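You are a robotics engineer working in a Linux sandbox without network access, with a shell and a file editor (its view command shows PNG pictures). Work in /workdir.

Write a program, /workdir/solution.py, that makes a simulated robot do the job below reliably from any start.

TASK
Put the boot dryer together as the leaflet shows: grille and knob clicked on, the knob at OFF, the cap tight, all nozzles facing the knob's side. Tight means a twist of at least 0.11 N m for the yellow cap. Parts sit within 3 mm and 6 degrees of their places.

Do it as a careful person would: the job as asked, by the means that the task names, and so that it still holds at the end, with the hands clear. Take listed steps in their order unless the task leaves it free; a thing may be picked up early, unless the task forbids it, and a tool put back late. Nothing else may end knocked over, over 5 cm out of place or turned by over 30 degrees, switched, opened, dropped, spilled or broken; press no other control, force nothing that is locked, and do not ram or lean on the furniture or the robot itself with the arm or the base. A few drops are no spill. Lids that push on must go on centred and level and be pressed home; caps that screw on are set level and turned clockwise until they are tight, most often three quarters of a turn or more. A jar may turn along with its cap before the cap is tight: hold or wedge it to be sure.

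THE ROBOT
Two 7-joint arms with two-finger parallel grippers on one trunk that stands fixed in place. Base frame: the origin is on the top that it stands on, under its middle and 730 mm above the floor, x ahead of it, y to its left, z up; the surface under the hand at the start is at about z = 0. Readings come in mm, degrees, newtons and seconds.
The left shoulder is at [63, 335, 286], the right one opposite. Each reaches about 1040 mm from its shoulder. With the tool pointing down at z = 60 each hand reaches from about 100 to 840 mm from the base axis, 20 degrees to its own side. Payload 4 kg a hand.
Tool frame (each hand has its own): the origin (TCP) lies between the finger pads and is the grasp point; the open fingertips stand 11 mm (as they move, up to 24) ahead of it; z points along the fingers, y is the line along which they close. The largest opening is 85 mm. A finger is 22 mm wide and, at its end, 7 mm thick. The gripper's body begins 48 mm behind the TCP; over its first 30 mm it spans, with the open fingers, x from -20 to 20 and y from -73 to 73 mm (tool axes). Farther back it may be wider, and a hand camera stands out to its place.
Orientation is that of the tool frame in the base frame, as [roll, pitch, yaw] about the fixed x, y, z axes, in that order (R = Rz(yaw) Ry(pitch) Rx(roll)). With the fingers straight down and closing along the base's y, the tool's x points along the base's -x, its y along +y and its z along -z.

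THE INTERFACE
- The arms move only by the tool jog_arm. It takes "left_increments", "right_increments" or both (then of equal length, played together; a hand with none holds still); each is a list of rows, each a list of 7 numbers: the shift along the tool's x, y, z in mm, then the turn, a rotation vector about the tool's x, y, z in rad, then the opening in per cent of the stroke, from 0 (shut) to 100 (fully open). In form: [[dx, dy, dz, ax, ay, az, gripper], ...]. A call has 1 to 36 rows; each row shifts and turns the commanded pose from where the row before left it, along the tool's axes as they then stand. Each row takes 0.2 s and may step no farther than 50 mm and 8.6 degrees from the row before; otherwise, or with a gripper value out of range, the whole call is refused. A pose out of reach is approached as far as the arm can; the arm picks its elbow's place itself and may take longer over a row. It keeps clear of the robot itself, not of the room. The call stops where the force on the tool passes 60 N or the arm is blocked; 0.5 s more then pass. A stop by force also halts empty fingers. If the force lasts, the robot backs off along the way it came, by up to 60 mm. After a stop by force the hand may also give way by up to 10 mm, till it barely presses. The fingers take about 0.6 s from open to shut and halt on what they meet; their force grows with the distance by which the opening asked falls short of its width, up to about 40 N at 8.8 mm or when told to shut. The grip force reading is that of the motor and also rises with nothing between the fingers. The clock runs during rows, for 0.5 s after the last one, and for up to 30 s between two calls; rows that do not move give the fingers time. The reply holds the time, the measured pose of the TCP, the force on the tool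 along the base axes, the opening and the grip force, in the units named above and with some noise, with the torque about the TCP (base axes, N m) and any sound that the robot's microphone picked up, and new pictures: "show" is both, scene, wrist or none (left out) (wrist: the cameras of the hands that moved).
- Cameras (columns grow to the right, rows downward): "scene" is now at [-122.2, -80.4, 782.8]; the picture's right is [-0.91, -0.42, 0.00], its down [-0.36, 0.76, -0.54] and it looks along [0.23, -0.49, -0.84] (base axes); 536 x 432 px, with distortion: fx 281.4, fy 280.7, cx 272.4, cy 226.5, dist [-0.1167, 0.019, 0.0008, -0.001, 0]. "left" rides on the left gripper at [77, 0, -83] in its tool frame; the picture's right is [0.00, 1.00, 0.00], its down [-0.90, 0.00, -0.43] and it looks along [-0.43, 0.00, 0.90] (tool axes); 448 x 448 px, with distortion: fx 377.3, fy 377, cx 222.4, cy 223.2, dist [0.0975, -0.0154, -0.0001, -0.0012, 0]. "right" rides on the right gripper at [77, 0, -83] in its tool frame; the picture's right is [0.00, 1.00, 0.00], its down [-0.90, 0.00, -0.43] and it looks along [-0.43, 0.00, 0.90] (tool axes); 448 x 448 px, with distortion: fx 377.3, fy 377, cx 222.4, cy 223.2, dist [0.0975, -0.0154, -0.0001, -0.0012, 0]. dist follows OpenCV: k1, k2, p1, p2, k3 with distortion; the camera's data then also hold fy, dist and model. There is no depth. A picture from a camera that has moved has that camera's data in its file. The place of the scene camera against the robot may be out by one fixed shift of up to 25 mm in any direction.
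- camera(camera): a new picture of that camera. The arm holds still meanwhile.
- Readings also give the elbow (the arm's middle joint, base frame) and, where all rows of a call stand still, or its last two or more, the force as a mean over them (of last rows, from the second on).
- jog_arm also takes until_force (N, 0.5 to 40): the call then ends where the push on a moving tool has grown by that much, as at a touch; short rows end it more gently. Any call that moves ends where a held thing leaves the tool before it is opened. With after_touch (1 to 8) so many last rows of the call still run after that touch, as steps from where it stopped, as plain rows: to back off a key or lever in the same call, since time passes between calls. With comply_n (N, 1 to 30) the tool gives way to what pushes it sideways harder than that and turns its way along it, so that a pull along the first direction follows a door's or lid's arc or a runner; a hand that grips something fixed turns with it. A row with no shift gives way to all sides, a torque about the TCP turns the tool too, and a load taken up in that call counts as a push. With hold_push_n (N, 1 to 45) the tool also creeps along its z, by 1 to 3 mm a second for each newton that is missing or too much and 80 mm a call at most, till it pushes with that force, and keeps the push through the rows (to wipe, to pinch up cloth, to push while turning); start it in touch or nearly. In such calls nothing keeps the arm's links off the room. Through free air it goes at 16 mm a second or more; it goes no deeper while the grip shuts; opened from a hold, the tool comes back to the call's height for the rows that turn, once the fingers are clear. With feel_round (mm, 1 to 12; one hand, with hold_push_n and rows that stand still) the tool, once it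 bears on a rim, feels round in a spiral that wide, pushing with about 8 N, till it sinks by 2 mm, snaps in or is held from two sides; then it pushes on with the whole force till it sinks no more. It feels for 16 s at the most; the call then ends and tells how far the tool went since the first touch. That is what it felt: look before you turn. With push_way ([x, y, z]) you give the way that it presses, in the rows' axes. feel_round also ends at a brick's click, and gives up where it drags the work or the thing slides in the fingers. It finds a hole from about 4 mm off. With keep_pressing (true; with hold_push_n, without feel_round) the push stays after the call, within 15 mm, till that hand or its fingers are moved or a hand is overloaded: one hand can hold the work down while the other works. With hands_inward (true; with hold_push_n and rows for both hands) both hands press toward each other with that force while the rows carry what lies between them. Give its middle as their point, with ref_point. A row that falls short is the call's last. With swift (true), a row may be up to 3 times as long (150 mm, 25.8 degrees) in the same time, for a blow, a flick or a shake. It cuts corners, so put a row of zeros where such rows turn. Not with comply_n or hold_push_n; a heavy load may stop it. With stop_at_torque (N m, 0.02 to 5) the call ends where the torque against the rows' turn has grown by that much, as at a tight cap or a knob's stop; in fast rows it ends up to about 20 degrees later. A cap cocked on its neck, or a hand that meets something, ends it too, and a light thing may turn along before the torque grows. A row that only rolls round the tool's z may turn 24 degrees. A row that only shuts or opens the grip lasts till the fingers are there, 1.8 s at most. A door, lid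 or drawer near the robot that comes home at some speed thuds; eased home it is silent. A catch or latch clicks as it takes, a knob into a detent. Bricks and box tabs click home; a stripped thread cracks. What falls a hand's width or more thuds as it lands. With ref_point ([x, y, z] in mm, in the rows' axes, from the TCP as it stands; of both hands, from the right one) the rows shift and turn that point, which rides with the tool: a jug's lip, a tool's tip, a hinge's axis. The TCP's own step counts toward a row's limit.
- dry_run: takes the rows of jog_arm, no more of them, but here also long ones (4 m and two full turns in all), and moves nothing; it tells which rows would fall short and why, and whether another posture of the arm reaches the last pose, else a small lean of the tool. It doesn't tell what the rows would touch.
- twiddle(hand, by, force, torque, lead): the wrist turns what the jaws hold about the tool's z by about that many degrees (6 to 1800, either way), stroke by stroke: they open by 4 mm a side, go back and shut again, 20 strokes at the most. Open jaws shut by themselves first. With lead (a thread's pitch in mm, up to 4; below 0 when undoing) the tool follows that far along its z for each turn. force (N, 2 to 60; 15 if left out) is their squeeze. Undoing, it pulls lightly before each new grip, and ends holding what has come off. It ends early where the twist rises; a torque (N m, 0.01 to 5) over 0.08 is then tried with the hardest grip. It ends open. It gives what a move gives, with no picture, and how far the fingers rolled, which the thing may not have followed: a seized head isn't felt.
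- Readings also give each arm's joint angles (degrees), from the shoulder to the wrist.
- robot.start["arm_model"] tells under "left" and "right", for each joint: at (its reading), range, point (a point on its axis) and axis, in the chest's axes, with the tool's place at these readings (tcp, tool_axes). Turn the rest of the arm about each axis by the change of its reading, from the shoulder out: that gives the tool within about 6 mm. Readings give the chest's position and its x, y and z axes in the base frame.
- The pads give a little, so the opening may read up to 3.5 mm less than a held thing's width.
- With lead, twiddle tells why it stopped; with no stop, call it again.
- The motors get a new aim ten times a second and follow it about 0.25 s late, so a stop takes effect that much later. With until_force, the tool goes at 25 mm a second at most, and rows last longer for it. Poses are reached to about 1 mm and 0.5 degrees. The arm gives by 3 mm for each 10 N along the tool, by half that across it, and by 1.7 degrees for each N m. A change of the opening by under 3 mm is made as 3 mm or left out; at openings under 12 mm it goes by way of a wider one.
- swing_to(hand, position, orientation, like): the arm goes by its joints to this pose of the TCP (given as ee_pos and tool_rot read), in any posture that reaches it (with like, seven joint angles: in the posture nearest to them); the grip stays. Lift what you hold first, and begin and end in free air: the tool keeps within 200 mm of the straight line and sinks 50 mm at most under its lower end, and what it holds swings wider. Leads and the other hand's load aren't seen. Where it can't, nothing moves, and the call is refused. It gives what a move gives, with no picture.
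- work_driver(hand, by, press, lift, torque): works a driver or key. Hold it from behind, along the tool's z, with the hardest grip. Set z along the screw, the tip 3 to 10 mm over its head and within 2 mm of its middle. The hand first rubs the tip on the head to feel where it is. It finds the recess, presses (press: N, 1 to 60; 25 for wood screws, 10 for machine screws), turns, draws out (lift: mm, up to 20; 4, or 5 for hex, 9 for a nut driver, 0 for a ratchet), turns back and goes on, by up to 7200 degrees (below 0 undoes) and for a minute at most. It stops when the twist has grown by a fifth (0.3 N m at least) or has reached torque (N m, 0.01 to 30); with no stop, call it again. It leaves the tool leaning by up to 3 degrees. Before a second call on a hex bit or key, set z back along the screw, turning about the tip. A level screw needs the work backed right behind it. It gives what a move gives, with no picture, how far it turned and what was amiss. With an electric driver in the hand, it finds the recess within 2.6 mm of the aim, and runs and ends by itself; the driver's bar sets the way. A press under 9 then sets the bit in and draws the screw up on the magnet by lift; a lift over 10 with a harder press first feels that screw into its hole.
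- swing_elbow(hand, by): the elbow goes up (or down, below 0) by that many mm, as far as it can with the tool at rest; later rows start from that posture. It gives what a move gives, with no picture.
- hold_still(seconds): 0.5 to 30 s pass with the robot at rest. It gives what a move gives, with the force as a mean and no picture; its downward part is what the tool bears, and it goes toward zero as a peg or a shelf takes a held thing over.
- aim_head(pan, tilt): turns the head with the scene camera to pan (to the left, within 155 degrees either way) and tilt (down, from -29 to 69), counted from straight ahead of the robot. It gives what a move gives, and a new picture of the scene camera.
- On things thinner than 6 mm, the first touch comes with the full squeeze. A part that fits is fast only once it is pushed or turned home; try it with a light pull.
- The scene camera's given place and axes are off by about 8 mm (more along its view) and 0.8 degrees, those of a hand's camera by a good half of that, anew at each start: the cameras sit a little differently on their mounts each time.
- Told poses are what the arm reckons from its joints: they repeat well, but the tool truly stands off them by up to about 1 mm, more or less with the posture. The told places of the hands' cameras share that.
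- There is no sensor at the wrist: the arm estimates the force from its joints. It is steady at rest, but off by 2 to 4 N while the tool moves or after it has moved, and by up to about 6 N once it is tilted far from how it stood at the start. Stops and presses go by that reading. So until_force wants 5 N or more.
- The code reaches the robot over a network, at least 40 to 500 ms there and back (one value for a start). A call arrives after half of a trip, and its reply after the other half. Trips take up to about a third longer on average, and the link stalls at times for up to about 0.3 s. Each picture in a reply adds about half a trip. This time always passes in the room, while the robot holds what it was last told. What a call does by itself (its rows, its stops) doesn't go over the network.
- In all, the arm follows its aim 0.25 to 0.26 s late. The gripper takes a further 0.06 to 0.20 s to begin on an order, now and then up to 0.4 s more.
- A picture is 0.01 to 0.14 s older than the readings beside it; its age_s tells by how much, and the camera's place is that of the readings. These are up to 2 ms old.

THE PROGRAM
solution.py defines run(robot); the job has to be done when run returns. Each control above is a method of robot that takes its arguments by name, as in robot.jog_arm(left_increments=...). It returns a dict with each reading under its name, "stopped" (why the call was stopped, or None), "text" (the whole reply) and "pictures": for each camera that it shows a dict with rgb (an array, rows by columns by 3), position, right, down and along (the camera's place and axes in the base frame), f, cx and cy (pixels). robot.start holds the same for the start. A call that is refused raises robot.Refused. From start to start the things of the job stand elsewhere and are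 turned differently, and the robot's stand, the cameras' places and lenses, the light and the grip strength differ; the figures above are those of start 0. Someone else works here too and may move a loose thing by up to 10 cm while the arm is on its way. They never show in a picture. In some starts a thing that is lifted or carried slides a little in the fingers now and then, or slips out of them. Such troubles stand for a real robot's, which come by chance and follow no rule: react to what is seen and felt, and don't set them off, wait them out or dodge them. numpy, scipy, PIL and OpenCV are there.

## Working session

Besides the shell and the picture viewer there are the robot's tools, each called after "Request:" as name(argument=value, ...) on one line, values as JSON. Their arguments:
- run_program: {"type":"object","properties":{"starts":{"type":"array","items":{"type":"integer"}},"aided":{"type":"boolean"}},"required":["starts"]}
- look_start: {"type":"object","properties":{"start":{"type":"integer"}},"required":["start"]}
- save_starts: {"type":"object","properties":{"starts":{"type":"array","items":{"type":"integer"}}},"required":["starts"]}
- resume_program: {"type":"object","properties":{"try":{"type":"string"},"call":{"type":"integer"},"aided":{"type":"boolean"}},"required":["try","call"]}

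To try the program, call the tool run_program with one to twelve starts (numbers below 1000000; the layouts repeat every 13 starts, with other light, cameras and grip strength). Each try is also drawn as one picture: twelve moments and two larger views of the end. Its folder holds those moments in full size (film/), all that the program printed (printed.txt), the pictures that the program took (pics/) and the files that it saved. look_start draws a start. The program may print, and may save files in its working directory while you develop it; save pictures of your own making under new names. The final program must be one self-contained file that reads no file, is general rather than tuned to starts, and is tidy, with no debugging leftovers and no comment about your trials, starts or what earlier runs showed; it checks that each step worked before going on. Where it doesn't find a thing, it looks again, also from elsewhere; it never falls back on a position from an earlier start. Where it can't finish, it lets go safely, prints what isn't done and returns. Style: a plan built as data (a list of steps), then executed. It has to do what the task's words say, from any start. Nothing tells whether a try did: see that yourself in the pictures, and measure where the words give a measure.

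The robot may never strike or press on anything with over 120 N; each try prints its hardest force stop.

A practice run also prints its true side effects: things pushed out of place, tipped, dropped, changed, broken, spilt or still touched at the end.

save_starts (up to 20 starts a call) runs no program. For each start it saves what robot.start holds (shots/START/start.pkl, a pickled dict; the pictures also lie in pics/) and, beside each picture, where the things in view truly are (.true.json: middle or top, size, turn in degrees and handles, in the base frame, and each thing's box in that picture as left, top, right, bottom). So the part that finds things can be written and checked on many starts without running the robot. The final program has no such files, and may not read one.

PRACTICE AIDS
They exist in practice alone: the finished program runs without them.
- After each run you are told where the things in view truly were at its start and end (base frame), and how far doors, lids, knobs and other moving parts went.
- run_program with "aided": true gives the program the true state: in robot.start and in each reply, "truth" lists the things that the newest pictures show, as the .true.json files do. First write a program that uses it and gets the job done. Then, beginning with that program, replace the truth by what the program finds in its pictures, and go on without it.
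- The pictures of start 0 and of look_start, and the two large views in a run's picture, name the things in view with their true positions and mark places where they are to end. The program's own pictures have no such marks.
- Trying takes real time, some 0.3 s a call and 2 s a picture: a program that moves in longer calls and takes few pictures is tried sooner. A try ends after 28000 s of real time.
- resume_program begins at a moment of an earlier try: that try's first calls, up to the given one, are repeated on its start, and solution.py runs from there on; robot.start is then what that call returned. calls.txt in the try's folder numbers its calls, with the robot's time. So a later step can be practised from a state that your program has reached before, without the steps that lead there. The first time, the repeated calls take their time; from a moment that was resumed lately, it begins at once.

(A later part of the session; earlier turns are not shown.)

```bash
cd /workdir && ls && wc -l src/* && cat src/10_geometry.py src/20_kit.py
```

```text
__pycache__
dev
pics
runs
shots
solution.py
src
start0
tmp
  224 src/10_geometry.py
  151 src/20_kit.py
  184 src/30_camera.py
  131 src/40_find.py
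  130 src/50_arm.py
  158 src/60_scene.py
  207 src/70_planner.py
  534 src/80_job.py
 1719 total
"""Assembles the boot dryer with the right arm, guided by its hand camera.

Every part is modelled as a few convex solids. The models are matched to the edges in the
pictures (to find parts, to see how they sit in the fingers and to check that they are seated)
and serve as obstacles for planning grasps and paths. Lengths are in mm, poses are 4 x 4 matrices.
"""
import functools
import itertools
from dataclasses import dataclass, field

import cv2
import numpy as np
from scipy.ndimage import gaussian_filter1d
from scipy.spatial import ConvexHull, cKDTree
from scipy.spatial.transform import Rotation

# ---------------------------------------------------------------- poses

X, Y, Z = np.eye(3)
inv = np.linalg.inv
norm = np.linalg.norm


def frame(rotation=np.eye(3), position=(0, 0, 0)):
    pose = np.eye(4)
    pose[:3, :3], pose[:3, 3] = rotation, position
    return pose


def shift(x, y, z):
    return frame(position=(x, y, z))


def turn(axis, degrees):
    return frame(cv2.Rodrigues(np.radians(degrees) * np.asarray(axis, float))[0])


def nudge(step):
    """The pose for a shift (mm) followed by a rotation vector (degrees)."""
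    return frame(turn(step[3:], 1)[:3, :3], step[:3])


def apply(pose, points):
    return points @ pose[:3, :3].T + pose[:3, 3]


def rotation_vector(pose):
    return Rotation.from_matrix(pose[:3, :3]).as_rotvec()


def gap(a, b):
    """Distance and angle (degrees) between two poses."""
    cosine = (np.sum(a[:3, :3] * b[:3, :3]) - 1) / 2
    return norm(a[:3, 3] - b[:3, 3]), np.degrees(np.arccos(np.clip(cosine, -1, 1)))


def angle(a, b):
    return np.degrees(np.arccos(np.clip(a @ b / norm(a) / norm(b), -1, 1)))


def between(a, b, step, degrees):
    """Evenly spaced poses on the straight way from a (left out) to b."""
    distance, swing = gap(a, b)
    count = int(max(1, np.ceil(distance / step), np.ceil(swing / degrees)))
    axis = rotation_vector(inv(a) @ b)
    return [frame(a[:3, :3] @ cv2.Rodrigues(axis * t)[0], a[:3, 3] + t * (b[:3, 3] - a[:3, 3]))
            for t in np.arange(1, count + 1) / count]


def respaced(poses, step, degrees):
    """A path (less its first pose) with its poses as far apart as the limits allow."""
    fine = [pose for a, b in zip(poses, poses[1:]) for pose in between(a, b, step / 4, degrees / 4)]
    kept = [poses[0]]
    for pose, following in zip(fine, fine[1:]):
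        if np.any(np.array(gap(kept[-1], following)) > (step, degrees)):
            kept.append(pose)
    return kept[1:] + poses[-1:]


def raised(pose, height):
    return shift(0, 0, height) @ pose


def lifted(pose, height):
    """The pose, raised to a height if it lies below it."""
    return raised(pose, max(0, height - pose[2, 3]))


def backed(tool, distance):
    return tool @ shift(0, 0, -distance)


def spins(count):
    return [turn(Z, 360 * index / count) for index in range(count)]


def pointing_down(position, yaw=0, tilt=0):
    """Tool pose with the camera on the side `yaw`; `tilt` leans the wrist to that side."""
    return shift(*position) @ turn(Z, yaw) @ turn(Y, tilt) @ turn(X, 180)


# ---------------------------------------------------------------- shapes

def box(x, y, z):
    return np.array(list(itertools.product(x, y, z)), float)


def square(*levels):
    """Corners of a square post; each level is (height, half width, corner bevel)."""
    return np.array([(sx * a, sy * b, z) for z, half, bevel in levels
                     for a, b in ((half, half - bevel), (half - bevel, half))
                     for sx in (-1, 1) for sy in (-1, 1)], float)


def ring(radius, z, centre=(0, 0), sides=24):
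    angles = np.arange(sides) * 2 * np.pi / sides
    radius = radius * 2 / (1 + np.cos(np.pi / sides))
    return np.c_[centre[0] + radius * np.cos(angles), centre[1] + radius * np.sin(angles), np.full(sides, z)]


def round_post(*levels, centre=(0, 0)):
    """Corners of a round post; each level is (height, radius)."""
    return np.vstack([ring(radius, z, centre) for z, radius in levels])


def rectangle(x, y, z, length, width):
    return np.array([(x + a * length / 2, y + b * width / 2, z) for a, b in ((-1, -1), (1, -1), (1, 1), (-1, 1))])


def slab(profile, half, bevel):
    """A convex x-z profile (anticlockwise) drawn out along y, with bevelled edges."""
    profile = np.array(profile, float)
    ahead = np.roll(profile, -1, 0) - profile
    ahead /= norm(ahead, axis=1, keepdims=True)
    behind = -np.roll(ahead, 1, 0)
    sine = np.abs(ahead[:, 0] * behind[:, 1] - ahead[:, 1] * behind[:, 0])[:, None]
    inner = profile + bevel * (ahead + behind) / sine
    normals = np.c_[ahead[:, 1], -ahead[:, 0]]
    layers = [(inner, half), (inner + bevel * normals, half - bevel),
              (inner + bevel * np.roll(normals, 1, 0), half - bevel)]
    return np.array([(x, side * y, z) for points, y in layers for x, z in points for side in (-1, 1)])


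def along(a, b, spacing):
    count = max(1, round(norm(b - a) / spacing))
    return a + (np.arange(count)[:, None] + 0.5) / count * (b - a)


class Shape:
    """A union of convex solids, with sample points along their edges and along marks on its top or foot."""

    def __init__(self, solids, marks=(), spacing=6):
        self.solids, self.corners = solids, np.vstack(solids)
        low, high = self.corners.min(0), self.corners.max(0)
        self.centre = (low + high) / 2
        self.radius = norm(self.corners - self.centre, axis=1).max()
        hulls = [ConvexHull(corners) for corners in solids]
        self.faces = [np.unique(hull.equations.round(4), axis=0) for hull in hulls]
        rows = [row for index, hull in enumerate(hulls) for row in self._edge_rows(hull, index, spacing)]
        for outline in marks:
            facing = Z if outline[0, 2] > low[2] else -Z
            for a, b in zip(outline, np.roll(outline, -1, 0)):
                rows += [(point, (b - a) / norm(b - a), facing, facing, True) for point in along(a, b, spacing)]
        self.points, self.tangents, self.left, self.right, self.sharp = map(np.array, zip(*rows))
        self.skin = np.vstack([self._skin(hull, 1.5 * spacing) for hull in hulls])

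    def _edge_rows(self, hull, index, spacing):
        others = self.faces[:index] + self.faces[index + 1:]
        for i, neighbours in enumerate(hull.neighbors):
            for corner, j in enumerate(neighbours):
                left, right = hull.equations[i, :3], hull.equations[j, :3]
                if j < i or left @ right > 0.9999:
                    continue
                a, b = hull.points[np.delete(hull.simplices[i], corner)]
                for point in along(a, b, spacing):
                    if all((faces[:, :3] @ point + faces[:, 3]).max() > 0.2 for faces in others):
                        yield point, (b - a) / norm(b - a), left, right, left @ right < 0.3

    @staticmethod
    def _skin(hull, spacing):
        """The corners, and points spread over the surface."""
        points = []
        for a, b, c in hull.points[hull.simplices]:
            n = int(max(norm(a - b), norm(b - c), norm(c - a)) / spacing) + 1
            points += [a + (b - a) * i / n + (c - a) * j / n for i in range(n + 1) for j in range(n + 1 - i)]
        points = np.array(points)
        keep = np.unique((points / spacing).round(), axis=0, return_index=True)[1]
        return np.vstack([hull.points[hull.vertices], points[keep]])

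    def resting(self, side):
        """The pose in which the shape lies over the origin on the face that looks toward `side`."""
        normals = ConvexHull(self.corners).equations[:, :3]
        down = normals[np.argmax(normals @ side)]
        rotation = Rotation.align_vectors([-Z, X], [down, Z + 0.01 * X], [1e6, 1])[0].as_matrix()
        return self.grounded(frame(rotation))

    def grounded(self, rotation):
        """The pose in which the shape, so turned, touches the table over the origin."""
        pose = rotation @ shift(*-self.centre)
        return raised(pose, -apply(pose, self.corners)[:, 2].min())

    def distance(self, points):
        """Roughly how far points lie outside the shape (below 0: inside)."""
        return np.min([(points @ faces[:, :3].T + faces[:, 3]).max(1) for faces in self.faces], 0)

    def hides(self, points, eye, margin=-0.15):
        """Which points the shape, grown by a margin, hides from the eye."""
        hidden = np.zeros(len(points), bool)
        for faces in self.faces:
            near = points @ faces[:, :3].T + faces[:, 3] - margin
            far = faces[:, :3] @ eye + faces[:, 3] - margin
            with np.errstate(divide="ignore", invalid="ignore"):
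                crossing = near / (near - far)
            enter = np.where(near > 0, np.where(far > 0, 2, crossing), 0).max(1)
            leave = np.where((far > 0) & (near <= 0), crossing, 1).min(1)
            hidden |= enter < leave
        return hidden

    def showing(self, eye):
        """Which edge samples lie on the outline, or on a sharp edge that faces the eye."""
        left = eye @ self.left.T > np.sum(self.points * self.left, 1)
        right = eye @ self.right.T > np.sum(self.points * self.right, 1)
        return (left != right) | (left & self.sharp)


# ---------------------------------------------------------------- the gripper

CAMERA_PLACE, CAMERA_AXIS = np.array([77, 0, -83.0]), np.array([-0.431, 0, 0.902])


def fingertip(width):
    """How far the fingertips stand ahead of the TCP at an opening."""
    return 57 * np.sqrt(1 - ((width / 2 - 5) / 57) ** 2) - 32.8


@functools.lru_cache(maxsize=None)
def gripper(width):
    """The hand with its fingers, camera and wrist as a shape in the tool frame."""
    inner, tip = width / 2, fingertip(width)
    finger = [box((-11, 11), (inner, inner + 6), (tip - 38, tip)),
              box((-11, 11), (inner + 1, inner + 12), (tip - 40, tip - 12)),
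              np.array([(x, y, z) for x in (-19, 19) for y, z in (
                  (inner + 1, tip - 41), (inner + 15, tip - 37), (inner + 31, tip - 50),
                  (min(inner + 42, 73), -75), (10, -75))])]
    return Shape(finger + [corners * (1, -1, 1) for corners in finger]
                 + [box((-20, 20), (-36, 36), (-85, -50)), round_post((-85, 38), (-140, 47), (-340, 47)),
                    box((35, 102), (-16, 16), (-125, -84)), box((30, 85), (-48, 48), (-185, -135))], spacing=7)


# ---------------------------------------------------------------- the kit
# A part's frame has its origin in the middle of its foot, z up and x toward the knob's side.

DECK = 64
SPIGOT = 20
DUCT_RISE = 70
IN_HOLDER = 6
ROUND = 24
SOCKETS = [(-45, y) for y in (-125, -45, 45, 125)]
RECESS, NECK, SHAFT = (38, -90), (38, 15), (38, 105)
SPIGOT_SOLID = square((0, 11.8, 0), (4.3, 14.25, 0), (SPIGOT + 3, 14.25, 0))


@dataclass(eq=False)
class Kind:
    """A sort of thing.

    holds: (point, heading of the fingers' plane, width, cost) for each place to grip it.
    sides: directions that may point down when it has fallen over.
    leans: angles about y at which it can be let go and still come down on its foot.
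    symmetry: how many turns about z look alike; `reversible` if it has no top and bottom.
    spigot: it stands in a holder at first. pointer: its mark tells its heading.
    """
    name: str
    colour: str
    solids: list
    marks: list = field(default_factory=list)
    holds: list = field(default_factory=list)
    sides: list = field(default_factory=list)
    leans: tuple = (0,)
    symmetry: int = 1
    reversible: bool = False
    spigot: bool = False
    pointer: bool = False

    def __post_init__(self):
        self.shape = Shape(self.solids, self.marks, 5)
        self.rough = Shape(self.solids, self.marks, max(14, self.shape.radius / 6))
        self.height = self.shape.corners[:, 2].max()
        self.flip = shift(0, 0, self.height) @ turn(Y, 180)
        self.alike = spins(1 if self.pointer else self.symmetry)
        if self.reversible:
            self.alike += [spin @ self.flip for spin in self.alike]
        if self.spigot:
            self.holds += [((0, 0, 9), heading, 28.5, 5) for heading in (0, 90)[:2 if self.symmetry == 1 else 1]]
        core = self.shape.centre + 0.6 * (self.rough.skin - self.shape.centre)
        core = core[self.shape.distance(core) < -1]
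        self.core = core[np.linspace(0, len(core) - 1, 8).astype(int)]
        self.upright = shift(0, 0, IN_HOLDER * self.spigot)
        self.fallen = [self.shape.resting(side) for side in self.sides]

    def grasps(self):
        """The ways to grip it: from all round each hold, with a deep or a shallow bite."""
        headings = np.arange(0, 360, 15) if self.pointer else (0,) if self.symmetry > 1 else (0, 180)
        return [Grasp(self, pointing_down(point, heading + more, tilt) @ shift(0, 0, bite - fingertip(width)),
                      width, cost + (10 - bite) / 4)
                for point, heading, width, cost in self.holds for more in headings
                for tilt in range(-180, 180, 10) for bite in (10, 5, 0)]


@dataclass(eq=False)
class Grasp:
    """The tool's pose in a part's frame, and the opening when it holds the part."""
    kind: Kind
    pose: np.ndarray
    width: float
    cost: float = 0

    @property
    def opening(self):
        return min(85, round(self.width + 14))

    def passes(self):
        """Whether the open hand can get there without touching the part."""
        skin = gripper(self.opening).skin
        return all(self.kind.rough.distance(apply(backed(self.pose, way), skin)).min() > 1.5 for way in (0, 15, 35))


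HOUSING = Kind(
    "housing", "dark",
    [np.vstack([ring(15, z, (x, y), 16) for x in (-70, 70) for y in (-145, 145) for z in (0, DECK)]),
     round_post((DECK - 2, 15.2), (75.5, 15.2), centre=NECK)],
    [rectangle(x, y, DECK, 29.3, 29.3) for x, y in SOCKETS]
    + [rectangle(*RECESS, DECK, 51, 73.2), ring(11.6, 75.5, NECK, 16)])
FILTER = Kind(
    "filter", "white", [box((-23.3, 23.3), (-34.3, 34.3), (0, 15))],
    holds=[((0, 0, 17), 90, 47, 0), ((0, 0, 17), 0, 69, 2)], sides=[X, Y], symmetry=2, reversible=True)
GRILLE = Kind(
    "grille", "blue",
    [slab([(-29.1, 6), (29.1, 6), (29.1, 9), (-29.1, 9)], 40.1, 0.7), box((-24.5, 24.5), (-35.5, 35.5), (0, 7)),
     slab([(-6, 6.2), (6, 6.2), (6, 23), (-6, 23)], 20, 1.6)],
    [rectangle(x, 7.55 * row, 9, 14, 3.6) for x in (-16.1, 16.1) for row in (-4, 4)],
    holds=[((0, 0, 21), 90, 12, 0), ((0, 25, 8), 90, 58, 4), ((0, -25, 8), 90, 58, 4),
           *(((x, 0, 7), 0, 80, 5) for x in (-12, 0, 12))],
    sides=[Z, (0.55, 0, 0.83), (0, 0.6, 0.8)], leans=(0, 40, 55), symmetry=2)
CAPSULE = Kind(
    "capsule", "green", [round_post((0, 9), (2, 11), (40, 11), (42, 9))],
    holds=[((0, 0, 38), 0, 22, 0), ((0, 0, 30), 0, 22, 0.5)], sides=[X], symmetry=ROUND, reversible=True)
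CAP = Kind(
    "cap", "yellow", [round_post((0, 19.3), (25, 19.3))], [ring(16.3, 0)],
    holds=[((0, 0, 16), 0, 38.5, 0), ((0, 0, 8), 0, 38.5, 3)], sides=[X, Z], symmetry=ROUND)
KNOB = Kind(
    "knob", "white", [round_post((0, 16.7), (17.5, 16.7))], [ring(3, 0, sides=12)],
    holds=[((0, 0, 14), 0, 33.5, 0), ((0, 0, 4), 0, 33.5, 3)], sides=[X, Z], symmetry=ROUND, pointer=True)
DUCT = Kind(
    "duct", "grey", [square((SPIGOT, 17.4, 1.8), (SPIGOT + DUCT_RISE, 17.4, 1.8)), SPIGOT_SOLID],
    [rectangle(0, 0, SPIGOT + DUCT_RISE, 29, 29)],
    holds=[((0, 0, 72), 0, 35, 0), ((0, 0, 55), 0, 35, 1), ((0, 0, 38), 0, 35, 2)],
    sides=[X, Z], symmetry=4, spigot=True)
SHOE = Kind(
    "shoe nozzle", "blue",
    [slab([(-17, 20.7), (17, 20.7), (17, 101), (12.5, 105.5), (4.5, 103.5), (-17, 50.5)], 16.7, 2.2), SPIGOT_SOLID],
    holds=[((5, 0, 74), 0, 33.6, 0), ((0, 0, 55), 0, 33.6, 1), ((0, 0, 40), 90, 33.6, 2)],
    sides=[Y, -Y, X, -X, (-0.93, 0, 0.38)], spigot=True)
BOOT = Kind(
    "boot nozzle", "orange",
    [slab([(-17, 21.3), (17, 21.3), (17, 66), (-17, 66)], 16.7, 2.2),
     slab([(-17, 57), (17, 57), (59.7, 81), (61.5, 93), (54, 100.5), (-8, 86.5), (-17, 71)], 16.7, 2.2),
     SPIGOT_SOLID],
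    holds=[((9, 0, 72), 0, 33.6, 0), ((0, 0, 55), 0, 33.6, 1), ((0, 0, 39), 90, 33.6, 2), ((0, 0, 32), 90, 33.6, 3)],
    sides=[Y, -Y, -X, (0.86, 0, -0.51), (-0.22, 0, 0.98)], spigot=True)
HOLDER = Shape([box((-40, 40), (-38, 38), (-IN_HOLDER, SPIGOT))], spacing=14)
STOCK = {BOOT: 2, GRILLE: 1, SHOE: 2, CAPSULE: 1, CAP: 1, DUCT: 6, KNOB: 1, FILTER: 1}
```

```bash
cd /workdir && cat src/70_planner.py
```

```text
# ---------------------------------------------------------------- planning

HOVER = 90
NEAR = 45
MOST_TILT = 68
PATH_MARGIN = 20


@dataclass(eq=False)
class Seat:
    """Where a part is put: its pose, how deep it goes in, and how far above it may be let go."""
    pose: np.ndarray
    depth: float = 0
    drop: float = 2
    on_housing: bool = False


def squared(tool, planned):
    """A tool pose in a part's frame, once the shut fingers have centred the part and turned it flat to them."""
    offset = inv(planned) @ tool
    return planned @ shift(offset[0, 3], 0, offset[2, 3]) @ turn(Y, np.degrees(rotation_vector(offset)[1]))


def clearance(points, obstacles, enough=40):
    """The least distance from the points to the table or an obstacle, up to `enough`."""
    least = min(enough, points[:, 2].min())
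    for shape, pose in obstacles:
        near = points[norm(points - apply(pose, shape.centre), axis=1) < shape.radius + max(least, 0)]
        if len(near):
            least = min(least, shape.distance(apply(inv(pose), near)).min())
    return least


class Planner:
    """Chooses grasps, viewpoints and paths that the arm can reach and that keep clear of things."""

    def __init__(self, arm, scene):
        self.arm, self.scene = arm, scene

    def strain(self, tool):
        """A cost for the arm's posture at a tool pose; infinite if it can't be reached."""
        angles = self.arm.posture(tool)
        room = -1 if angles is None else self.arm.room(angles)
        if room < 4:
            return np.inf
        return max(0, 16 - room) / 5 + (angles[6] / 130) ** 2 + (angles[4] / 120) ** 2

    def effort(self, grasp, seat, obstacles):
        """A cost for taking a part from, or leaving it at, a place; infinite if that can't be done."""
        tool = raised(seat.pose, seat.drop) @ grasp.pose
        shut, wide = gripper(round(grasp.width)).skin, gripper(grasp.opening).skin
        room = 5
        for skin, pose in ((shut, tool), (wide, tool), (wide, backed(tool, 20)), (wide, backed(tool, 55)),
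                           (shut, raised(tool, 25)), (shut, raised(tool, 55))):
            room = clearance(apply(pose, skin), obstacles, room)
            if room < 0.8:
                return np.inf
        strain = self.strain(seat.pose @ grasp.pose)
        if strain == np.inf or np.inf in (self.strain(backed(tool, HOVER)), self.strain(raised(tool, HOVER))):
            return np.inf
        return strain + (5 - room) / 3 + self.scene.crowding(apply(tool, wide))

    def turnings(self, grasp, seat):
        """The like-looking turns of a part at a seat that may be in reach, each with a cost for its tilt."""
        tools = seat.pose @ np.array(grasp.kind.alike) @ grasp.pose
        tilts = np.degrees(np.arccos(np.clip(-tools[:, 2, 2], -1, 1)))
        spans = norm(tools[:, :3, 3] - self.arm.hand * tools[:, :3, 2] - self.arm.shoulder, axis=1)
        usable = (tilts < MOST_TILT) & (spans > 250) & (spans < self.arm.upper + self.arm.fore)
        return [((tilts[index] / 30) ** 2, grasp.kind.alike[index]) for index in np.flatnonzero(usable)]

    def best_turning(self, grasp, seat, obstacles):
        """The least cost of a grasp at a seat, and the grasp as turned for it."""
        best = np.inf, None
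        for cost, spin in self.turnings(grasp, seat):
            turned = Grasp(grasp.kind, spin @ grasp.pose, grasp.width)
            if cost + self.strain(seat.pose @ turned.pose) < best[0]:
                cost += self.effort(turned, seat, obstacles)
                best = (cost, turned) if cost < best[0] else best
        return best

    def transfer(self, part, seats, without=None):
        """The best grasp to take a part to one of the seats, and that seat; None if there is none."""
        source = Seat(part.pose, drop=0)
        obstacles = self.scene.things(without or part) + self.scene.fixtures
        ranked = []
        for grasp in part.kind.grasps:
            at_source = [cost for cost, _ in self.turnings(grasp, source)]
            at_seats = at_source and [cost for seat in seats for cost, _ in self.turnings(grasp, seat)]
            if at_seats:
                ranked.append((grasp.cost + min(at_source), min(at_seats), grasp))
        best, choice = np.inf, None
        for first, second, grasp in sorted(ranked, key=lambda entry: entry[0] + entry[1]):
            if first + second > best - 0.3:
                break
            if not grasp.passes:
                continue
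            picking, turned = self.best_turning(grasp, source, obstacles)
            for seat in seats:
                if grasp.cost + picking + second < best - 0.3:
                    total = grasp.cost + picking + self.best_turning(grasp, seat, obstacles)[0]
                    if total < best:
                        best, choice = total, (turned, seat)
        return choice

    def free_spots(self, kind, without=None):
        """Spots on the kit's stretch of table with room all round, the roomiest first."""
        spots = grid(*self.scene.extent, 20)
        room = self.scene.clutter.query(spots[:, :2], distance_upper_bound=500)[0]
        for shape, pose in self.scene.things(without) + self.scene.fixtures:
            room = np.minimum(room, shape.distance(apply(inv(pose), spots + 10 * Z)))
        reach = norm(spots[:, :2] - self.arm.shoulder[:2], axis=1)
        merit = np.minimum(room, 90) - 0.1 * np.abs(reach - 400) - 0.1 * (spots[:, 0] - self.arm.shoulder[0])
        chosen = []
        for index in np.argsort(-merit):
            if room[index] > kind.shape.radius + 10 and all(norm(spots[index] - spot) > 100 for spot in chosen):
                chosen.append(spots[index])
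        return chosen[:3]

    def stands(self, kind, without=None):
        """Seats where a part can be set down upright, to be gripped anew."""
        if kind.spigot:
            holders = sorted(self.scene.vacant_holders(), key=lambda pose: abs(
                norm(pose[:2, 3] - self.arm.shoulder[:2]) - 420))
            return [Seat(pose @ spin, SPIGOT, 5) for pose in holders[:3] for spin in spins(4 // kind.symmetry)]
        return [Seat(shift(*spot) @ spin @ kind.shape.grounded(turn(Y, lean)))
                for spot in self.free_spots(kind, without)
                for spin in spins(1 if len(kind.alike) > 8 else 8) for lean in kind.leans]

    def beds(self, kind, without=None):
        """Seats where a part can be laid down, to be gripped anew."""
        return [Seat(shift(*spot) @ spin @ rest) for spot in self.free_spots(kind, without)
                for spin in spins(8) for rest in kind.fallen]

    def detour(self, part, goal):
        """A grasp and a place on the way, for a part that can't go to its goal in one grip."""
        kind = part.kind
        stands = self.stands(kind, part)
        for seats, onward in ((stands, [goal]), (self.beds(kind, part), [goal] * (not kind.pointer) + stands)):
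            seats = list(seats)
            for _ in range(4):
                choice = seats and self.transfer(part, seats)
                if not choice:
                    break
                if self.transfer(Part(kind, choice[1].pose), onward, part):
                    return choice
                seats.remove(choice[1])
        return None

    def viewpoints(self, point, count):
        """Tool poses that look at a point from well-spread sides."""
        obstacles = self.scene.things() + self.scene.fixtures
        options = []
        for yaw, tilt, distance in itertools.product(range(-140, 141, 35), (-20, -5, 10, 25), (270, 330, 400)):
            tool = pointing_down((0, 0, 0), yaw, tilt)
            eye = point - distance * tool[:3, :3] @ CAMERA_AXIS
            tool = shift(*(eye - apply(tool, CAMERA_PLACE))) @ tool
            cost = self.strain(tool) + max(0, tilt) / 15 + abs(distance - 300) / 70
            if cost < np.inf and tool[2, 3] > 150 and clearance(apply(tool, gripper(85).skin), obstacles) >= 40:
                options.append((cost, eye, tool))
        chosen = []
        while options and len(chosen) < count:
            merits = [min([norm(eye - other[1]) + gap(tool, other[2])[1] for other in chosen] + [260]) / 40 - cost
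                      for cost, eye, tool in options]
            chosen.append(options.pop(np.argmax(merits)))
        return sorted((tool for _, _, tool in chosen), key=lambda tool: np.arctan2(tool[1, 0], tool[0, 0]))

    def ceiling(self, tool):
        """How high the tool can rise straight up from a pose."""
        while tool[2, 3] < 450 and self.strain(raised(tool, 30)) < np.inf:
            tool = raised(tool, 20)
        return tool[2, 3]

    def route(self, hand, goal, load=None):
        """Rows from the hand's pose to the goal over the lowest clear height, and the posture they end in."""
        skin = gripper(round(hand.width)).skin
        if load:
            skin = np.vstack([skin, apply(inv(load.pose), load.kind.rough.skin)])
        obstacles = self.scene.things() + self.scene.fixtures
        step = (25, 6) if load else (40, 8)
        ends = [apply(pose, skin) for pose in (hand.pose, goal)]
        slim = min(2, *(clearance(points, obstacles) - 1 for points in ends))
        crowded = 2 + max(map(self.scene.crowding, ends))

        def keeps(poses, margin):
            return all(clearance(points, obstacles, margin) >= margin and self.scene.crowding(points) < crowded
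                       for points in (apply(pose, skin) for pose in poses))

        ceilings = [(pose, self.ceiling(pose)) for pose in (hand.pose, goal)]
        for height in np.arange(min(hand.pose[2, 3], goal[2, 3]), 450, 20):
            first, last = (lifted(pose, min(height, ceiling)) for pose, ceiling in ceilings)
            up, down = between(hand.pose, first, *step), between(last, goal, *step)
            rising, end = self.arm.follow(hand.angles, up), self.arm.posture(last)
            if rising is None or end is None or not keeps([first, last], PATH_MARGIN):
                continue
            across = [first]
            for share in np.linspace(0, 1, 41)[1:-1]:
                pose = self.arm.forward(rising[-1] + share * (end - rising[-1]))[0]
                pose[2, 3] = first[2, 3] + share * (last[2, 3] - first[2, 3])
                across.append(lifted(pose, np.interp(share, (0, 0.4, 0.6, 1), (first[2, 3], height, height, last[2, 3]))))
            across = respaced(across + [last], *step)
            if keeps(across, PATH_MARGIN) and keeps(up + down, slim):
                trail = self.arm.follow(rising[-1], across + down)
                if trail:
                    return up + across + down, trail[-1]
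        return None, None
```

```bash
cd /workdir && cat src/80_job.py
```

```text
# ---------------------------------------------------------------- doing the job

ATTEMPTS = 8
TOUCH = 6
CLICK = 30
CAP_TORQUE, CAP_PITCH, CAP_TURN = 0.24, 3, 660
FIRST_SURVEY, SECOND_SURVEY = (280, -20, 0), (270, 0, 70)


class Setback(Exception):
    """A move went wrong in a way that another attempt can mend."""


class Stuck(Exception):
    """The job can't go on."""


class Job:
    def __init__(self, robot):
        self.robot = robot
        self.hand = Hand(robot, "right")
        self.arm = self.hand.arm
        self.scene = Scene(self.arm)
        self.planner = Planner(self.arm, self.scene)
        self.load = None
        self.last_seen = None
        self.overview = []

    # ---- moving

    def move(self, poses, **options):
        """Jogs through poses. With options a stop is expected and returned; otherwise it is a setback."""
        stopped = self.hand.jog(poses, **options)
        self.check_load(stopped)
        if stopped and not options:
            raise Setback(stopped)
        return stopped

    def check_load(self, stopped=None):
        if self.load and ("left the tool" in (stopped or "") or self.hand.width < self.load.width - 6):
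            kind, self.last_seen = self.load.kind, (self.hand.pose @ inv(self.load.pose))[:3, 3]
            self.load = None
            raise Setback(f"the {kind.name} slipped out of the fingers")

    def go(self, pose, step=25, **options):
        return self.move(between(self.hand.pose, pose, step, 6), **options)

    def settle(self, pose):
        """Goes to a pose close by and trims off what the arm falls short."""
        for _ in range(3):
            if np.all(np.array(gap(self.hand.pose, pose)) < (0.4, 0.3)):
                return
            self.move(between(self.hand.pose, pose, 10, 4) + [pose])
        if gap(self.hand.pose, pose)[0] > 2:
            raise Setback("the arm fell short of a pose")

    def travel(self, goal, onward=()):
        """Goes to a pose on a clear path, in a posture from which the onward poses are in reach."""
        onward = respaced([goal, *onward], 20, 6) if len(onward) else []
        for unwound in (False, True):
            path, angles = self.planner.route(self.hand, goal, self.load)
            fine = path and self.arm.follow(angles, onward) is not None
            if path and unwound or fine and abs(angles[2]) < (25 if onward and not self.load else 65):
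                return self.move(path)
            if not unwound:
                self.unwind(goal)
        raise Setback("no clear path was found")

    def unwind(self, goal):
        """Rises high over everything and swings into a plain posture, turned toward the goal."""
        tops = [apply(pose, shape.corners)[:, 2].max() for shape, pose in self.scene.things()]
        height = max(tops + [260]) + 80 + (70 if self.load else 0)

        def overhead(tool):
            away = tool[:2, 3] - self.arm.shoulder[:2]
            bearing = np.clip(np.arctan2(away[1], away[0]), -1.1, 0.6)
            place = self.arm.shoulder[:2] + 340 * np.array([np.cos(bearing), np.sin(bearing)])
            return pointing_down((*place, height), np.clip(np.degrees(np.arctan2(tool[1, 0], tool[0, 0])), -130, 110))

        if self.hand.pose[2, 3] < height - 10:
            path, _ = self.planner.route(self.hand, overhead(self.hand.pose), self.load)
            self.move(path or between(self.hand.pose, lifted(self.hand.pose, height), 25, 6))
        self.swing(overhead(goal))

    def swing(self, pose):
        try:
            stopped = self.hand.swing(pose, self.arm.posture(pose))
        except self.robot.Refused as refusal:
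            print("The arm would not swing:", refusal)
            return
        self.check_load(stopped)
        if stopped:
            raise Setback(stopped)

    def look(self):
        view = self.hand.look()
        self.check_load()
        return view

    # ---- looking

    def survey(self, x, tilt, offset):
        """Pictures of the whole work area from above."""
        views = []
        for y in np.linspace(WORK_AREA[1][0] + 120, WORK_AREA[1][1] - 100, 6) + offset:
            tool = pointing_down((x, y, 345), 0, tilt)
            if self.planner.strain(tool) < np.inf:
                self.travel(tool)
                views.append(self.look())
        return views

    def look_around(self, point, count=3):
        views = []
        for tool in self.planner.viewpoints(point, count):
            self.travel(tool)
            views.append(self.look())
        return views

    def make_room(self):
        """Parks the left hand and turns the right hand's camera outward."""
        left = Hand(self.robot, "left")
        left.go(lifted(left.pose, 380))
        left.go(frame(left.pose[:3, :3], (470, 300, 380)))
        self.go(lifted(self.hand.pose, 345))
        self.swing(pointing_down((280, WORK_AREA[1][0] + 120, 345), 0, -20))

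    def find_housing(self):
        """Finds the housing, and measures against it how the camera truly sits on the hand."""
        self.hand.mount = np.eye(4)
        self.overview = self.survey(*FIRST_SURVEY)
        if not self.scene.find_housing(self.overview, grid(*WORK_AREA, 15)):
            self.overview += self.survey(*SECOND_SURVEY)
            if not self.scene.find_housing(self.overview, grid(*WORK_AREA, 10)):
                raise Stuck("it is not in sight")
        views = self.overview + self.look_around(apply(self.scene.housing, DECK * Z), 4)
        for _ in range(2):
            self.scene.housing, self.hand.mount = calibrate(views, self.scene.housing, self.hand.mount)
        return support(HOUSING.shape, self.scene.housing, views)[0] > 0.6

    def find_parts(self):
        """Lists the parts that stand on the table, looking a second time if any is missing."""
        for kind in STOCK:
            self.scene.find(kind, self.overview, grid(*WORK_AREA, 5))
        if any(map(self.scene.missing, STOCK)):
            self.overview += self.survey(*SECOND_SURVEY)
            self.take_stock(self.overview, grid(*WORK_AREA, 5))
        self.scene.note_surroundings(self.overview)
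        self.overview = []

    def take_stock(self, views, spots):
        """Brings the list of loose parts up to date with new pictures."""
        self.scene.review(views)
        for fallen, kind in itertools.product((False, True), STOCK):
            if self.scene.missing(kind):
                self.scene.find(kind, views, spots, fallen)

    def search(self, kind):
        """Looks for a part that has gone from its place: first close by, then everywhere."""
        if not self.load:
            self.hand.grip(85)
        views = []
        if self.last_seen is not None:
            x, y, _ = self.last_seen
            spots = grid(*WORK_AREA, 5)
            views = self.look_around(np.array([x, y, 30]))
            self.take_stock(views, spots[norm(spots[:, :2] - (x, y), axis=1) < 190])
        for stance in (FIRST_SURVEY, SECOND_SURVEY):
            if self.scene.missing(kind):
                views += self.survey(*stance)
                self.take_stock(views, grid(*WORK_AREA, 5))
        if not any(part.kind is kind for part in self.scene.loose):
            raise Stuck(f"no {kind.name} was found")

    def track_housing(self, view, seat):
        """Refines the housing's pose near a seat, or finds it anew; returns how it has moved."""
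        before = self.scene.housing
        obstacles = self.scene.things()[1:]
        if self.load:
            obstacles.append((self.load.kind.rough, view.tool @ inv(self.load.pose)))
        pose = fit(HOUSING.shape, before, [view], (2, 2, 0.2, 0, 0, 0.7), shift(*seat[:3, 3]), WIDE, obstacles)
        share, count = support(HOUSING.shape, pose, [view], obstacles)
        if count > 30 and share < 0.4:
            x, y, _ = before[:3, 3]
            views = self.look_around(apply(before, DECK * Z))
            if not self.scene.find_housing(views, grid((x - 140, x + 140), (y - 140, y + 140), 10)):
                raise Stuck("the housing was lost from sight")
            raise Setback("the housing had moved")
        self.scene.housing = pose
        return pose @ inv(before)

    def track_load(self, view):
        """Measures how the part sits in the fingers."""
        kind, held = self.load.kind, view.tool @ inv(self.load.pose)
        guesses = [held]
        if support(kind.shape, fit(kind.shape, held, [view], IN_FINGERS, view.tool), [view])[0] < 0.7:
            slides = np.array([view.tool @ shift(x, 0, z) @ turn(Y, pitch) @ inv(self.load.pose) for x, z, pitch
                               in itertools.product(range(-18, 19, 3), range(-15, 31, 3), range(-50, 51, 5))])
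            guesses += likely_poses(kind, slides, [view], 2.5, 12)
        poses = [fit(kind.shape, guess, [view], IN_FINGERS, view.tool) for guess in guesses]
        scores = np.array([support(kind.shape, pose, [view])[0] for pose in poses])
        scores[1:] -= 0.08
        if scores.max() > 0.35:
            self.load.pose = inv(poses[scores.argmax()]) @ view.tool

    # ---- picking and placing

    def confirm(self, part, distance, degrees):
        """Looks at a loose part; a setback unless it is about where it was thought to be."""
        before, self.last_seen = part.pose, part.centre
        if not self.scene.locate(part, [self.look()]):
            self.scene.loose.remove(part)
            raise Setback(f"the {part.kind.name} was not where it had been seen")
        if np.any(np.array(gap(before, part.pose)) > (distance, degrees)):
            raise Setback(f"the {part.kind.name} had shifted")

    def pick(self, part, grasp):
        """Takes a loose part, after checking from close by where it is."""
        self.hand.opening = grasp.opening
        tool = part.pose @ grasp.pose
        self.travel(backed(tool, HOVER), [tool, raised(tool, HOVER)])
        self.confirm(part, 8, 12)
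        tool = part.pose @ grasp.pose
        try:
            self.go(backed(tool, 50))
            if not self.go(tool, 5, until_force=TOUCH + 2):
                self.settle(tool)
            self.confirm(part, 4, 8)
            self.scene.loose.remove(part)
            if gap(self.hand.pose, tool)[0] > 4:
                raise Setback(f"the fingers did not get round the {part.kind.name}")
            self.hand.grip(0)
            if abs(self.hand.width - grasp.width) > 5:
                raise Setback(f"the fingers did not close on the {part.kind.name}")
        except Setback:
            self.withdraw(grasp.opening)
            raise
        self.load = Grasp(part.kind, squared(inv(part.pose) @ self.hand.pose, grasp.pose), grasp.width)
        start = self.hand.pose
        self.move(between(start, raised(start, 24), 6, 6) + between(raised(start, 24), raised(start, NEAR), 12, 6))

    def withdraw(self, opening):
        """Opens the fingers and backs them off."""
        self.load = None
        self.hand.grip(opening)
        start = self.hand.pose
        self.move(between(start, backed(start, 30), 10, 6) + between(backed(start, 30), backed(start, HOVER), 25, 6))

    def line_up(self, seat):
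        """Brings the held part just over a seat, steering by the pictures; returns the seat's pose."""
        place, height = seat.pose, NEAR
        for _ in range(8):
            obstacles = self.scene.things() + self.scene.fixtures
            here = Seat(place, seat.depth, seat.drop)
            if self.planner.effort(self.load, here, obstacles) == np.inf or height == NEAR:
                turned = self.planner.best_turning(self.load, here, obstacles)[1]
                if turned is None:
                    return None
                self.load, height = turned, NEAR
            tool = raised(place, seat.depth + height) @ self.load.pose
            if np.any(np.array(gap(self.hand.pose, tool)) > (NEAR + 5, 10)):
                self.travel(tool, [place @ self.load.pose])
            self.settle(tool)
            view = self.look()
            self.track_load(view)
            if seat.on_housing:
                place = self.track_support(view, self.track_housing(view, place) @ place)
            distance, swing = gap(tool, raised(place, seat.depth + height) @ self.load.pose)
            if height < NEAR and distance < 2.5 and swing < 2.5:
                break
            height = 8 if distance < 8 and swing < 8 else NEAR - 1
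        self.settle(raised(place, seat.depth + 6) @ self.load.pose)
        return place

    def track_support(self, view, place):
        """Corrects a seat for how the duct beneath it stands."""
        if place[2, 3] < DECK + SPIGOT:
            return place
        duct = raised(place, -DUCT_RISE)
        obstacles = [(self.load.kind.rough, view.tool @ inv(self.load.pose))] + [
            (shape, pose) for shape, pose in self.scene.things() if gap(pose, duct)[0] > 10]
        pose = fit(DUCT.shape, duct, [view], (1.5, 1.5, 0, 0, 0, 1), obstacles=obstacles)
        return raised(pose, DUCT_RISE) if belief(DUCT, pose, [view], obstacles) > SURE else place

    def press(self, force, feel=0):
        """Pushes straight down, feeling round for the way in if asked to."""
        options = {"feel_round": feel} if feel else {}
        self.move([self.hand.pose] * 3, hold_push_n=force, push_way=(-Z @ self.hand.pose[:3, :3]).tolist(), **options)

    def put(self, seat, force=0):
        """Lowers the held part into a seat and lets go; tells whether the seat was in reach."""
        for _ in range(4):
            place = self.line_up(seat)
            if place is None:
                return False
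            tool = place @ self.load.pose
            self.go(raised(tool, -4), 2, until_force=TOUCH)
            if force or self.hand.pose[2, 3] - tool[2, 3] > seat.drop + 1:
                self.press(force or 10, 3)
            if self.hand.pose[2, 3] - tool[2, 3] <= seat.drop + 1:
                break
            self.track_load(self.look())
            if (self.hand.pose @ inv(self.load.pose))[2, 3] - place[2, 3] <= seat.drop + 1:
                break
            self.go(raised(self.hand.pose, seat.depth + 10), 8)
        else:
            raise Setback(f"the {self.load.kind.name} would not go in")
        self.last_seen = place[:3, 3]
        self.withdraw(self.load.opening)
        return True

    def set_aside(self, seat=None):
        """Sets the held part down, to be gripped anew."""
        kind = self.load.kind
        obstacles = self.scene.things() + self.scene.fixtures
        for seats in ([seat] if seat else [], self.planner.stands(kind), self.planner.beds(kind)):
            costs = [self.planner.best_turning(self.load, option, obstacles)[0] for option in seats]
            if min(costs, default=np.inf) < np.inf and self.put(seats[np.argmin(costs)]):
                return
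        self.lay_down()

    def lay_down(self):
        """Lowers the held part onto a free spot, however it hangs in the fingers, and lets go."""
        kind = self.load.kind
        for spot in self.planner.free_spots(kind):
            tool = pointing_down((*spot[:2], 130))
            self.travel(tool)
            self.go(raised(tool, -125), 3, until_force=TOUCH)
            self.last_seen = spot
            return self.withdraw(self.load.opening + 10)
        raise Stuck(f"there is no place to set the {kind.name} down")

    def fetch(self, kind, goal):
        """Takes a part of the kind, with a grip that suits the goal or else a place on the way."""
        if self.scene.missing(kind):
            self.search(kind)
        parts = sorted((part for part in self.scene.loose if part.kind is kind),
                       key=lambda part: (part.standing, gap(part.pose, goal.pose)[0]))
        for part in parts:
            choice = None if kind.pointer and not part.standing else self.planner.transfer(part, [goal])
            choice = choice or self.planner.detour(part, goal)
            if choice:
                self.pick(part, choice[0])
                return choice[1]
        raise Stuck(f"the {kind.name} lies where it can't be gripped")

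    def seated(self, part, views):
        """Whether the pictures show a fitted part in its place."""
        kind, place = part.kind, self.scene.housing @ part.pose
        sunk = max(0, DECK + 4 - part.pose[2, 3] - kind.height)
        obstacles = [(HOUSING.rough, raised(self.scene.housing, -sunk))] + self.scene.things(part)[1:]
        pose = fit(kind.shape, place, views, SEATED, obstacles=obstacles)
        distance, swing = gap(pose, place)
        score = belief(kind, pose, views, obstacles)
        print("SEATED", kind.name, round(score, 2), np.round(apply(inv(place), pose[:3, 3]), 1), round(swing, 1))
        return score > SURE and distance < 3.5 and swing < 6

    def seat_for(self, step):
        return Seat(self.scene.housing @ shift(*step.place), step.depth, step.drop, True)

    # ---- the steps

    def insert(self, step):
        """Puts a part in its place and sees that it is there."""
        goal = self.seat_for(step)
        seat = goal if self.load else self.fetch(step.kind, goal)
        self.hand.sounds = ""
        if seat is not goal or not self.put(goal, step.force):
            self.set_aside(None if seat is goal else seat)
            return False
        part = Part(step.kind, shift(*step.place))
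        self.scene.fitted.append(part)
        if self.seated(part, [self.look()]) or self.seated(part, self.look_around(goal.pose[:3, 3] + 20 * Z)):
            return True
        self.scene.fitted.remove(part)
        raise Setback(f"the {step.kind.name} is not in its place")

    def grip_in_place(self, part, grasps, goal):
        """Shuts the fingers on a fitted part, with a grasp that can take it to the goal; returns the grasp."""
        obstacles = self.scene.things(part) + self.scene.fixtures
        place = self.scene.housing @ part.pose
        costs = [grasp.cost + (angle(grasp.pose[:3, 2], -Z) / 20) ** 2 + sum(
            self.planner.effort(grasp, Seat(pose, drop=0), obstacles) for pose in (place, goal)) for grasp in grasps]
        if min(costs) == np.inf:
            raise Stuck(f"the {part.kind.name} is out of reach")
        grasp = grasps[np.argmin(costs)]
        self.hand.opening = grasp.opening
        self.travel(backed(place @ grasp.pose, HOVER), [place @ grasp.pose])
        self.track_housing(self.look(), place)
        tool = self.scene.housing @ part.pose @ grasp.pose
        self.go(backed(tool, 30))
        if self.go(tool, 4, until_force=TOUCH + 2) and gap(self.hand.pose, tool)[0] > 3:
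            self.withdraw(grasp.opening)
            raise Setback(f"the fingers did not get round the {part.kind.name}")
        self.settle(tool)
        self.hand.grip(0)
        return grasp

    def tighten(self, step):
        """Screws the cap down till the twist reaches the torque, and sees that it went down."""
        cap = self.scene.fitted[-1]
        grasps = [Grasp(CAP, pointing_down((0, 0, 18), yaw) @ shift(0, 0, 10 - fingertip(38.5)), 38.5)
                  for yaw in range(-120, 121, 20)]
        grasp = self.grip_in_place(cap, grasps, self.scene.housing @ cap.pose)
        wound, tight = 0, False
        while not tight and wound < 3 * CAP_TURN:
            stopped = self.hand.call("twiddle", hand="right", by=1.5 * CAP_TURN, torque=CAP_TORQUE, lead=CAP_PITCH)
            wound += max(self.hand.reply.get("fingers rolled", 0), 60)
            tight = "torque" in (stopped or "")
        askew = wound < 0.75 * CAP_TURN
        if askew:
            self.hand.call("twiddle", hand="right", by=-wound - 180, lead=-CAP_PITCH)
        self.withdraw(grasp.opening + 6)
        if askew:
            raise Setback("the cap jammed before it was down")
        if not tight:
            raise Stuck("the cap turns without getting tight")
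        cap.pose = shift(*step.place)
        return self.seated(cap, [self.look()]) or self.seated(cap, self.look_around(self.seat_for(step).pose[:3, 3]))

    def click(self, step):
        """Unless the part was heard to click, presses it home with the fingertips and feels its height."""
        if "snap" in self.hand.sounds:
            return True
        place = self.seat_for(step).pose
        top = apply(place, step.kind.height * Z)
        tools = [backed(pointing_down(top, yaw, tilt), fingertip(0))
                 for tilt in (0, 10, 20) for yaw in range(-90, 91, 30)]
        tool = min(tools, key=lambda tool: self.planner.strain(tool) + angle(tool[:3, 2], -Z) / 5)
        self.hand.opening = 0
        self.travel(raised(tool, 30), [tool])
        self.go(raised(tool, -3), 2, until_force=TOUCH)
        self.press(CLICK + 5)
        self.go(raised(self.hand.pose, 6), 3)
        self.go(raised(tool, -3), 1, until_force=TOUCH)
        proud = self.hand.pose[2, 3] - tool[2, 3] - 11 * np.sin(np.radians(angle(tool[:3, 2], -Z)))
        self.go(raised(self.hand.pose, 60))
        return "snap" in self.hand.sounds or proud < 2.5

    def switch_off(self, step):
        """Reads the knob's mark and turns the knob till the mark is at OFF."""
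        knob, goal = self.scene.fitted[-1], self.seat_for(step).pose
        views = [self.look()]
        self.track_housing(views[0], goal)
        goal = self.seat_for(step).pose
        pose = aim_pointer(fit(KNOB.shape, goal, views, SEATED), views)
        if pose is None:
            views = self.look_around(goal[:3, 3], 2)
            pose = aim_pointer(fit(KNOB.shape, goal, views, SEATED), views)
        if pose is None:
            raise Stuck("the knob's mark does not show")
        error = np.degrees(np.arctan2(pose[:3, 0] @ goal[:3, 1], pose[:3, 0] @ goal[:3, 0]))
        print("KNOB", round(error, 1))
        if abs(error) < 2:
            return True
        change = -np.clip(error, -40, 40)
        grasps = [grasp for grasp in KNOB.grasps if angle(grasp.pose[:3, 2], -Z) < 25 and grasp.cost == 0]
        grasp = self.grip_in_place(knob, grasps, goal @ turn(Z, change))
        axis, start = self.seat_for(step).pose, self.hand.pose
        self.move([axis @ turn(Z, change * min(1, share)) @ inv(axis) @ start for share in np.arange(1, 11) / 8])
        self.withdraw(grasp.opening)
        return False

    def carry_out(self, step):
        """Repeats a step's action till its own check passes."""
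        for _ in range(ATTEMPTS):
            try:
                if step.action(self, *([step] if step.kind else [])) is not False:
                    return
            except Setback as setback:
                print(f"Trying again to {step.title}: {setback}.")
        raise Stuck("it did not work after several attempts")

    def finish(self):
        """Sets down what the hand still holds and lifts the hand clear."""
        try:
            if self.load:
                self.set_aside()
            self.unwind(self.hand.pose)
        except (Setback, Stuck, self.robot.Refused) as trouble:
            print("While clearing the hand:", trouble)


@dataclass(frozen=True)
class Step:
    """place: where the part's foot ends on the housing. depth: how far it goes in from the first touch.
    drop: how far above its place it may be let go. force: the push that seats it, if it needs one."""
    title: str
    action: object
    kind: Kind = None
    place: tuple = ()
    depth: float = 0
    drop: float = 2
    force: float = 0


def plugged(kind, socket, level):
    """The step that plugs a part onto one of the four columns, over `level` ducts."""
    place = (*SOCKETS[socket], DECK - SPIGOT + 1 + level * DUCT_RISE)
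    return Step(f"plug a {kind.name} onto column {socket + 1}", Job.insert, kind, place, SPIGOT, 5)


PLAN = [
    Step("move the hands out of the way", Job.make_room),
    Step("find the housing", Job.find_housing),
    Step("find the parts", Job.find_parts),
    Step("lay the filter in the recess", Job.insert, FILTER, (*RECESS, 43), depth=22, drop=17.5),
    Step("set the grille over the filter", Job.insert, GRILLE, (*RECESS, 59), depth=6, drop=3, force=CLICK),
    Step("click the grille on", Job.click, GRILLE, (*RECESS, 59)),
    Step("put the capsule in the neck", Job.insert, CAPSULE, (*NECK, 43), depth=33, drop=15),
    Step("set the cap on the neck", Job.insert, CAP, (*NECK, 71.5), depth=5, force=10),
    Step("screw the cap tight", Job.tighten, CAP, (*NECK, 66)),
    Step("set the knob on the shaft", Job.insert, KNOB, (*SHAFT, 66), depth=10, drop=3, force=CLICK),
    Step("click the knob on", Job.click, KNOB, (*SHAFT, 66)),
    Step("turn the knob to OFF", Job.switch_off, KNOB, (*SHAFT, 66)),
    *(plugged(DUCT, socket, 0) for socket in (3, 2, 1, 0)),
    *(plugged(SHOE, socket, 1) for socket in (1, 2)),
    *(plugged(DUCT, socket, 1) for socket in (3, 0)),
    *(plugged(BOOT, socket, 2) for socket in (0, 3)),
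]


def run(robot):
    job = Job(robot)
    for index, step in enumerate(PLAN):
        try:
            job.carry_out(step)
        except (Stuck, robot.Refused) as trouble:
            print(f"Could not {step.title}: {trouble}.")
            print("Not done:", "; ".join(left.title for left in PLAN[index:]))
            break
    else:
        print("The boot dryer is put together.")
    job.finish()
```

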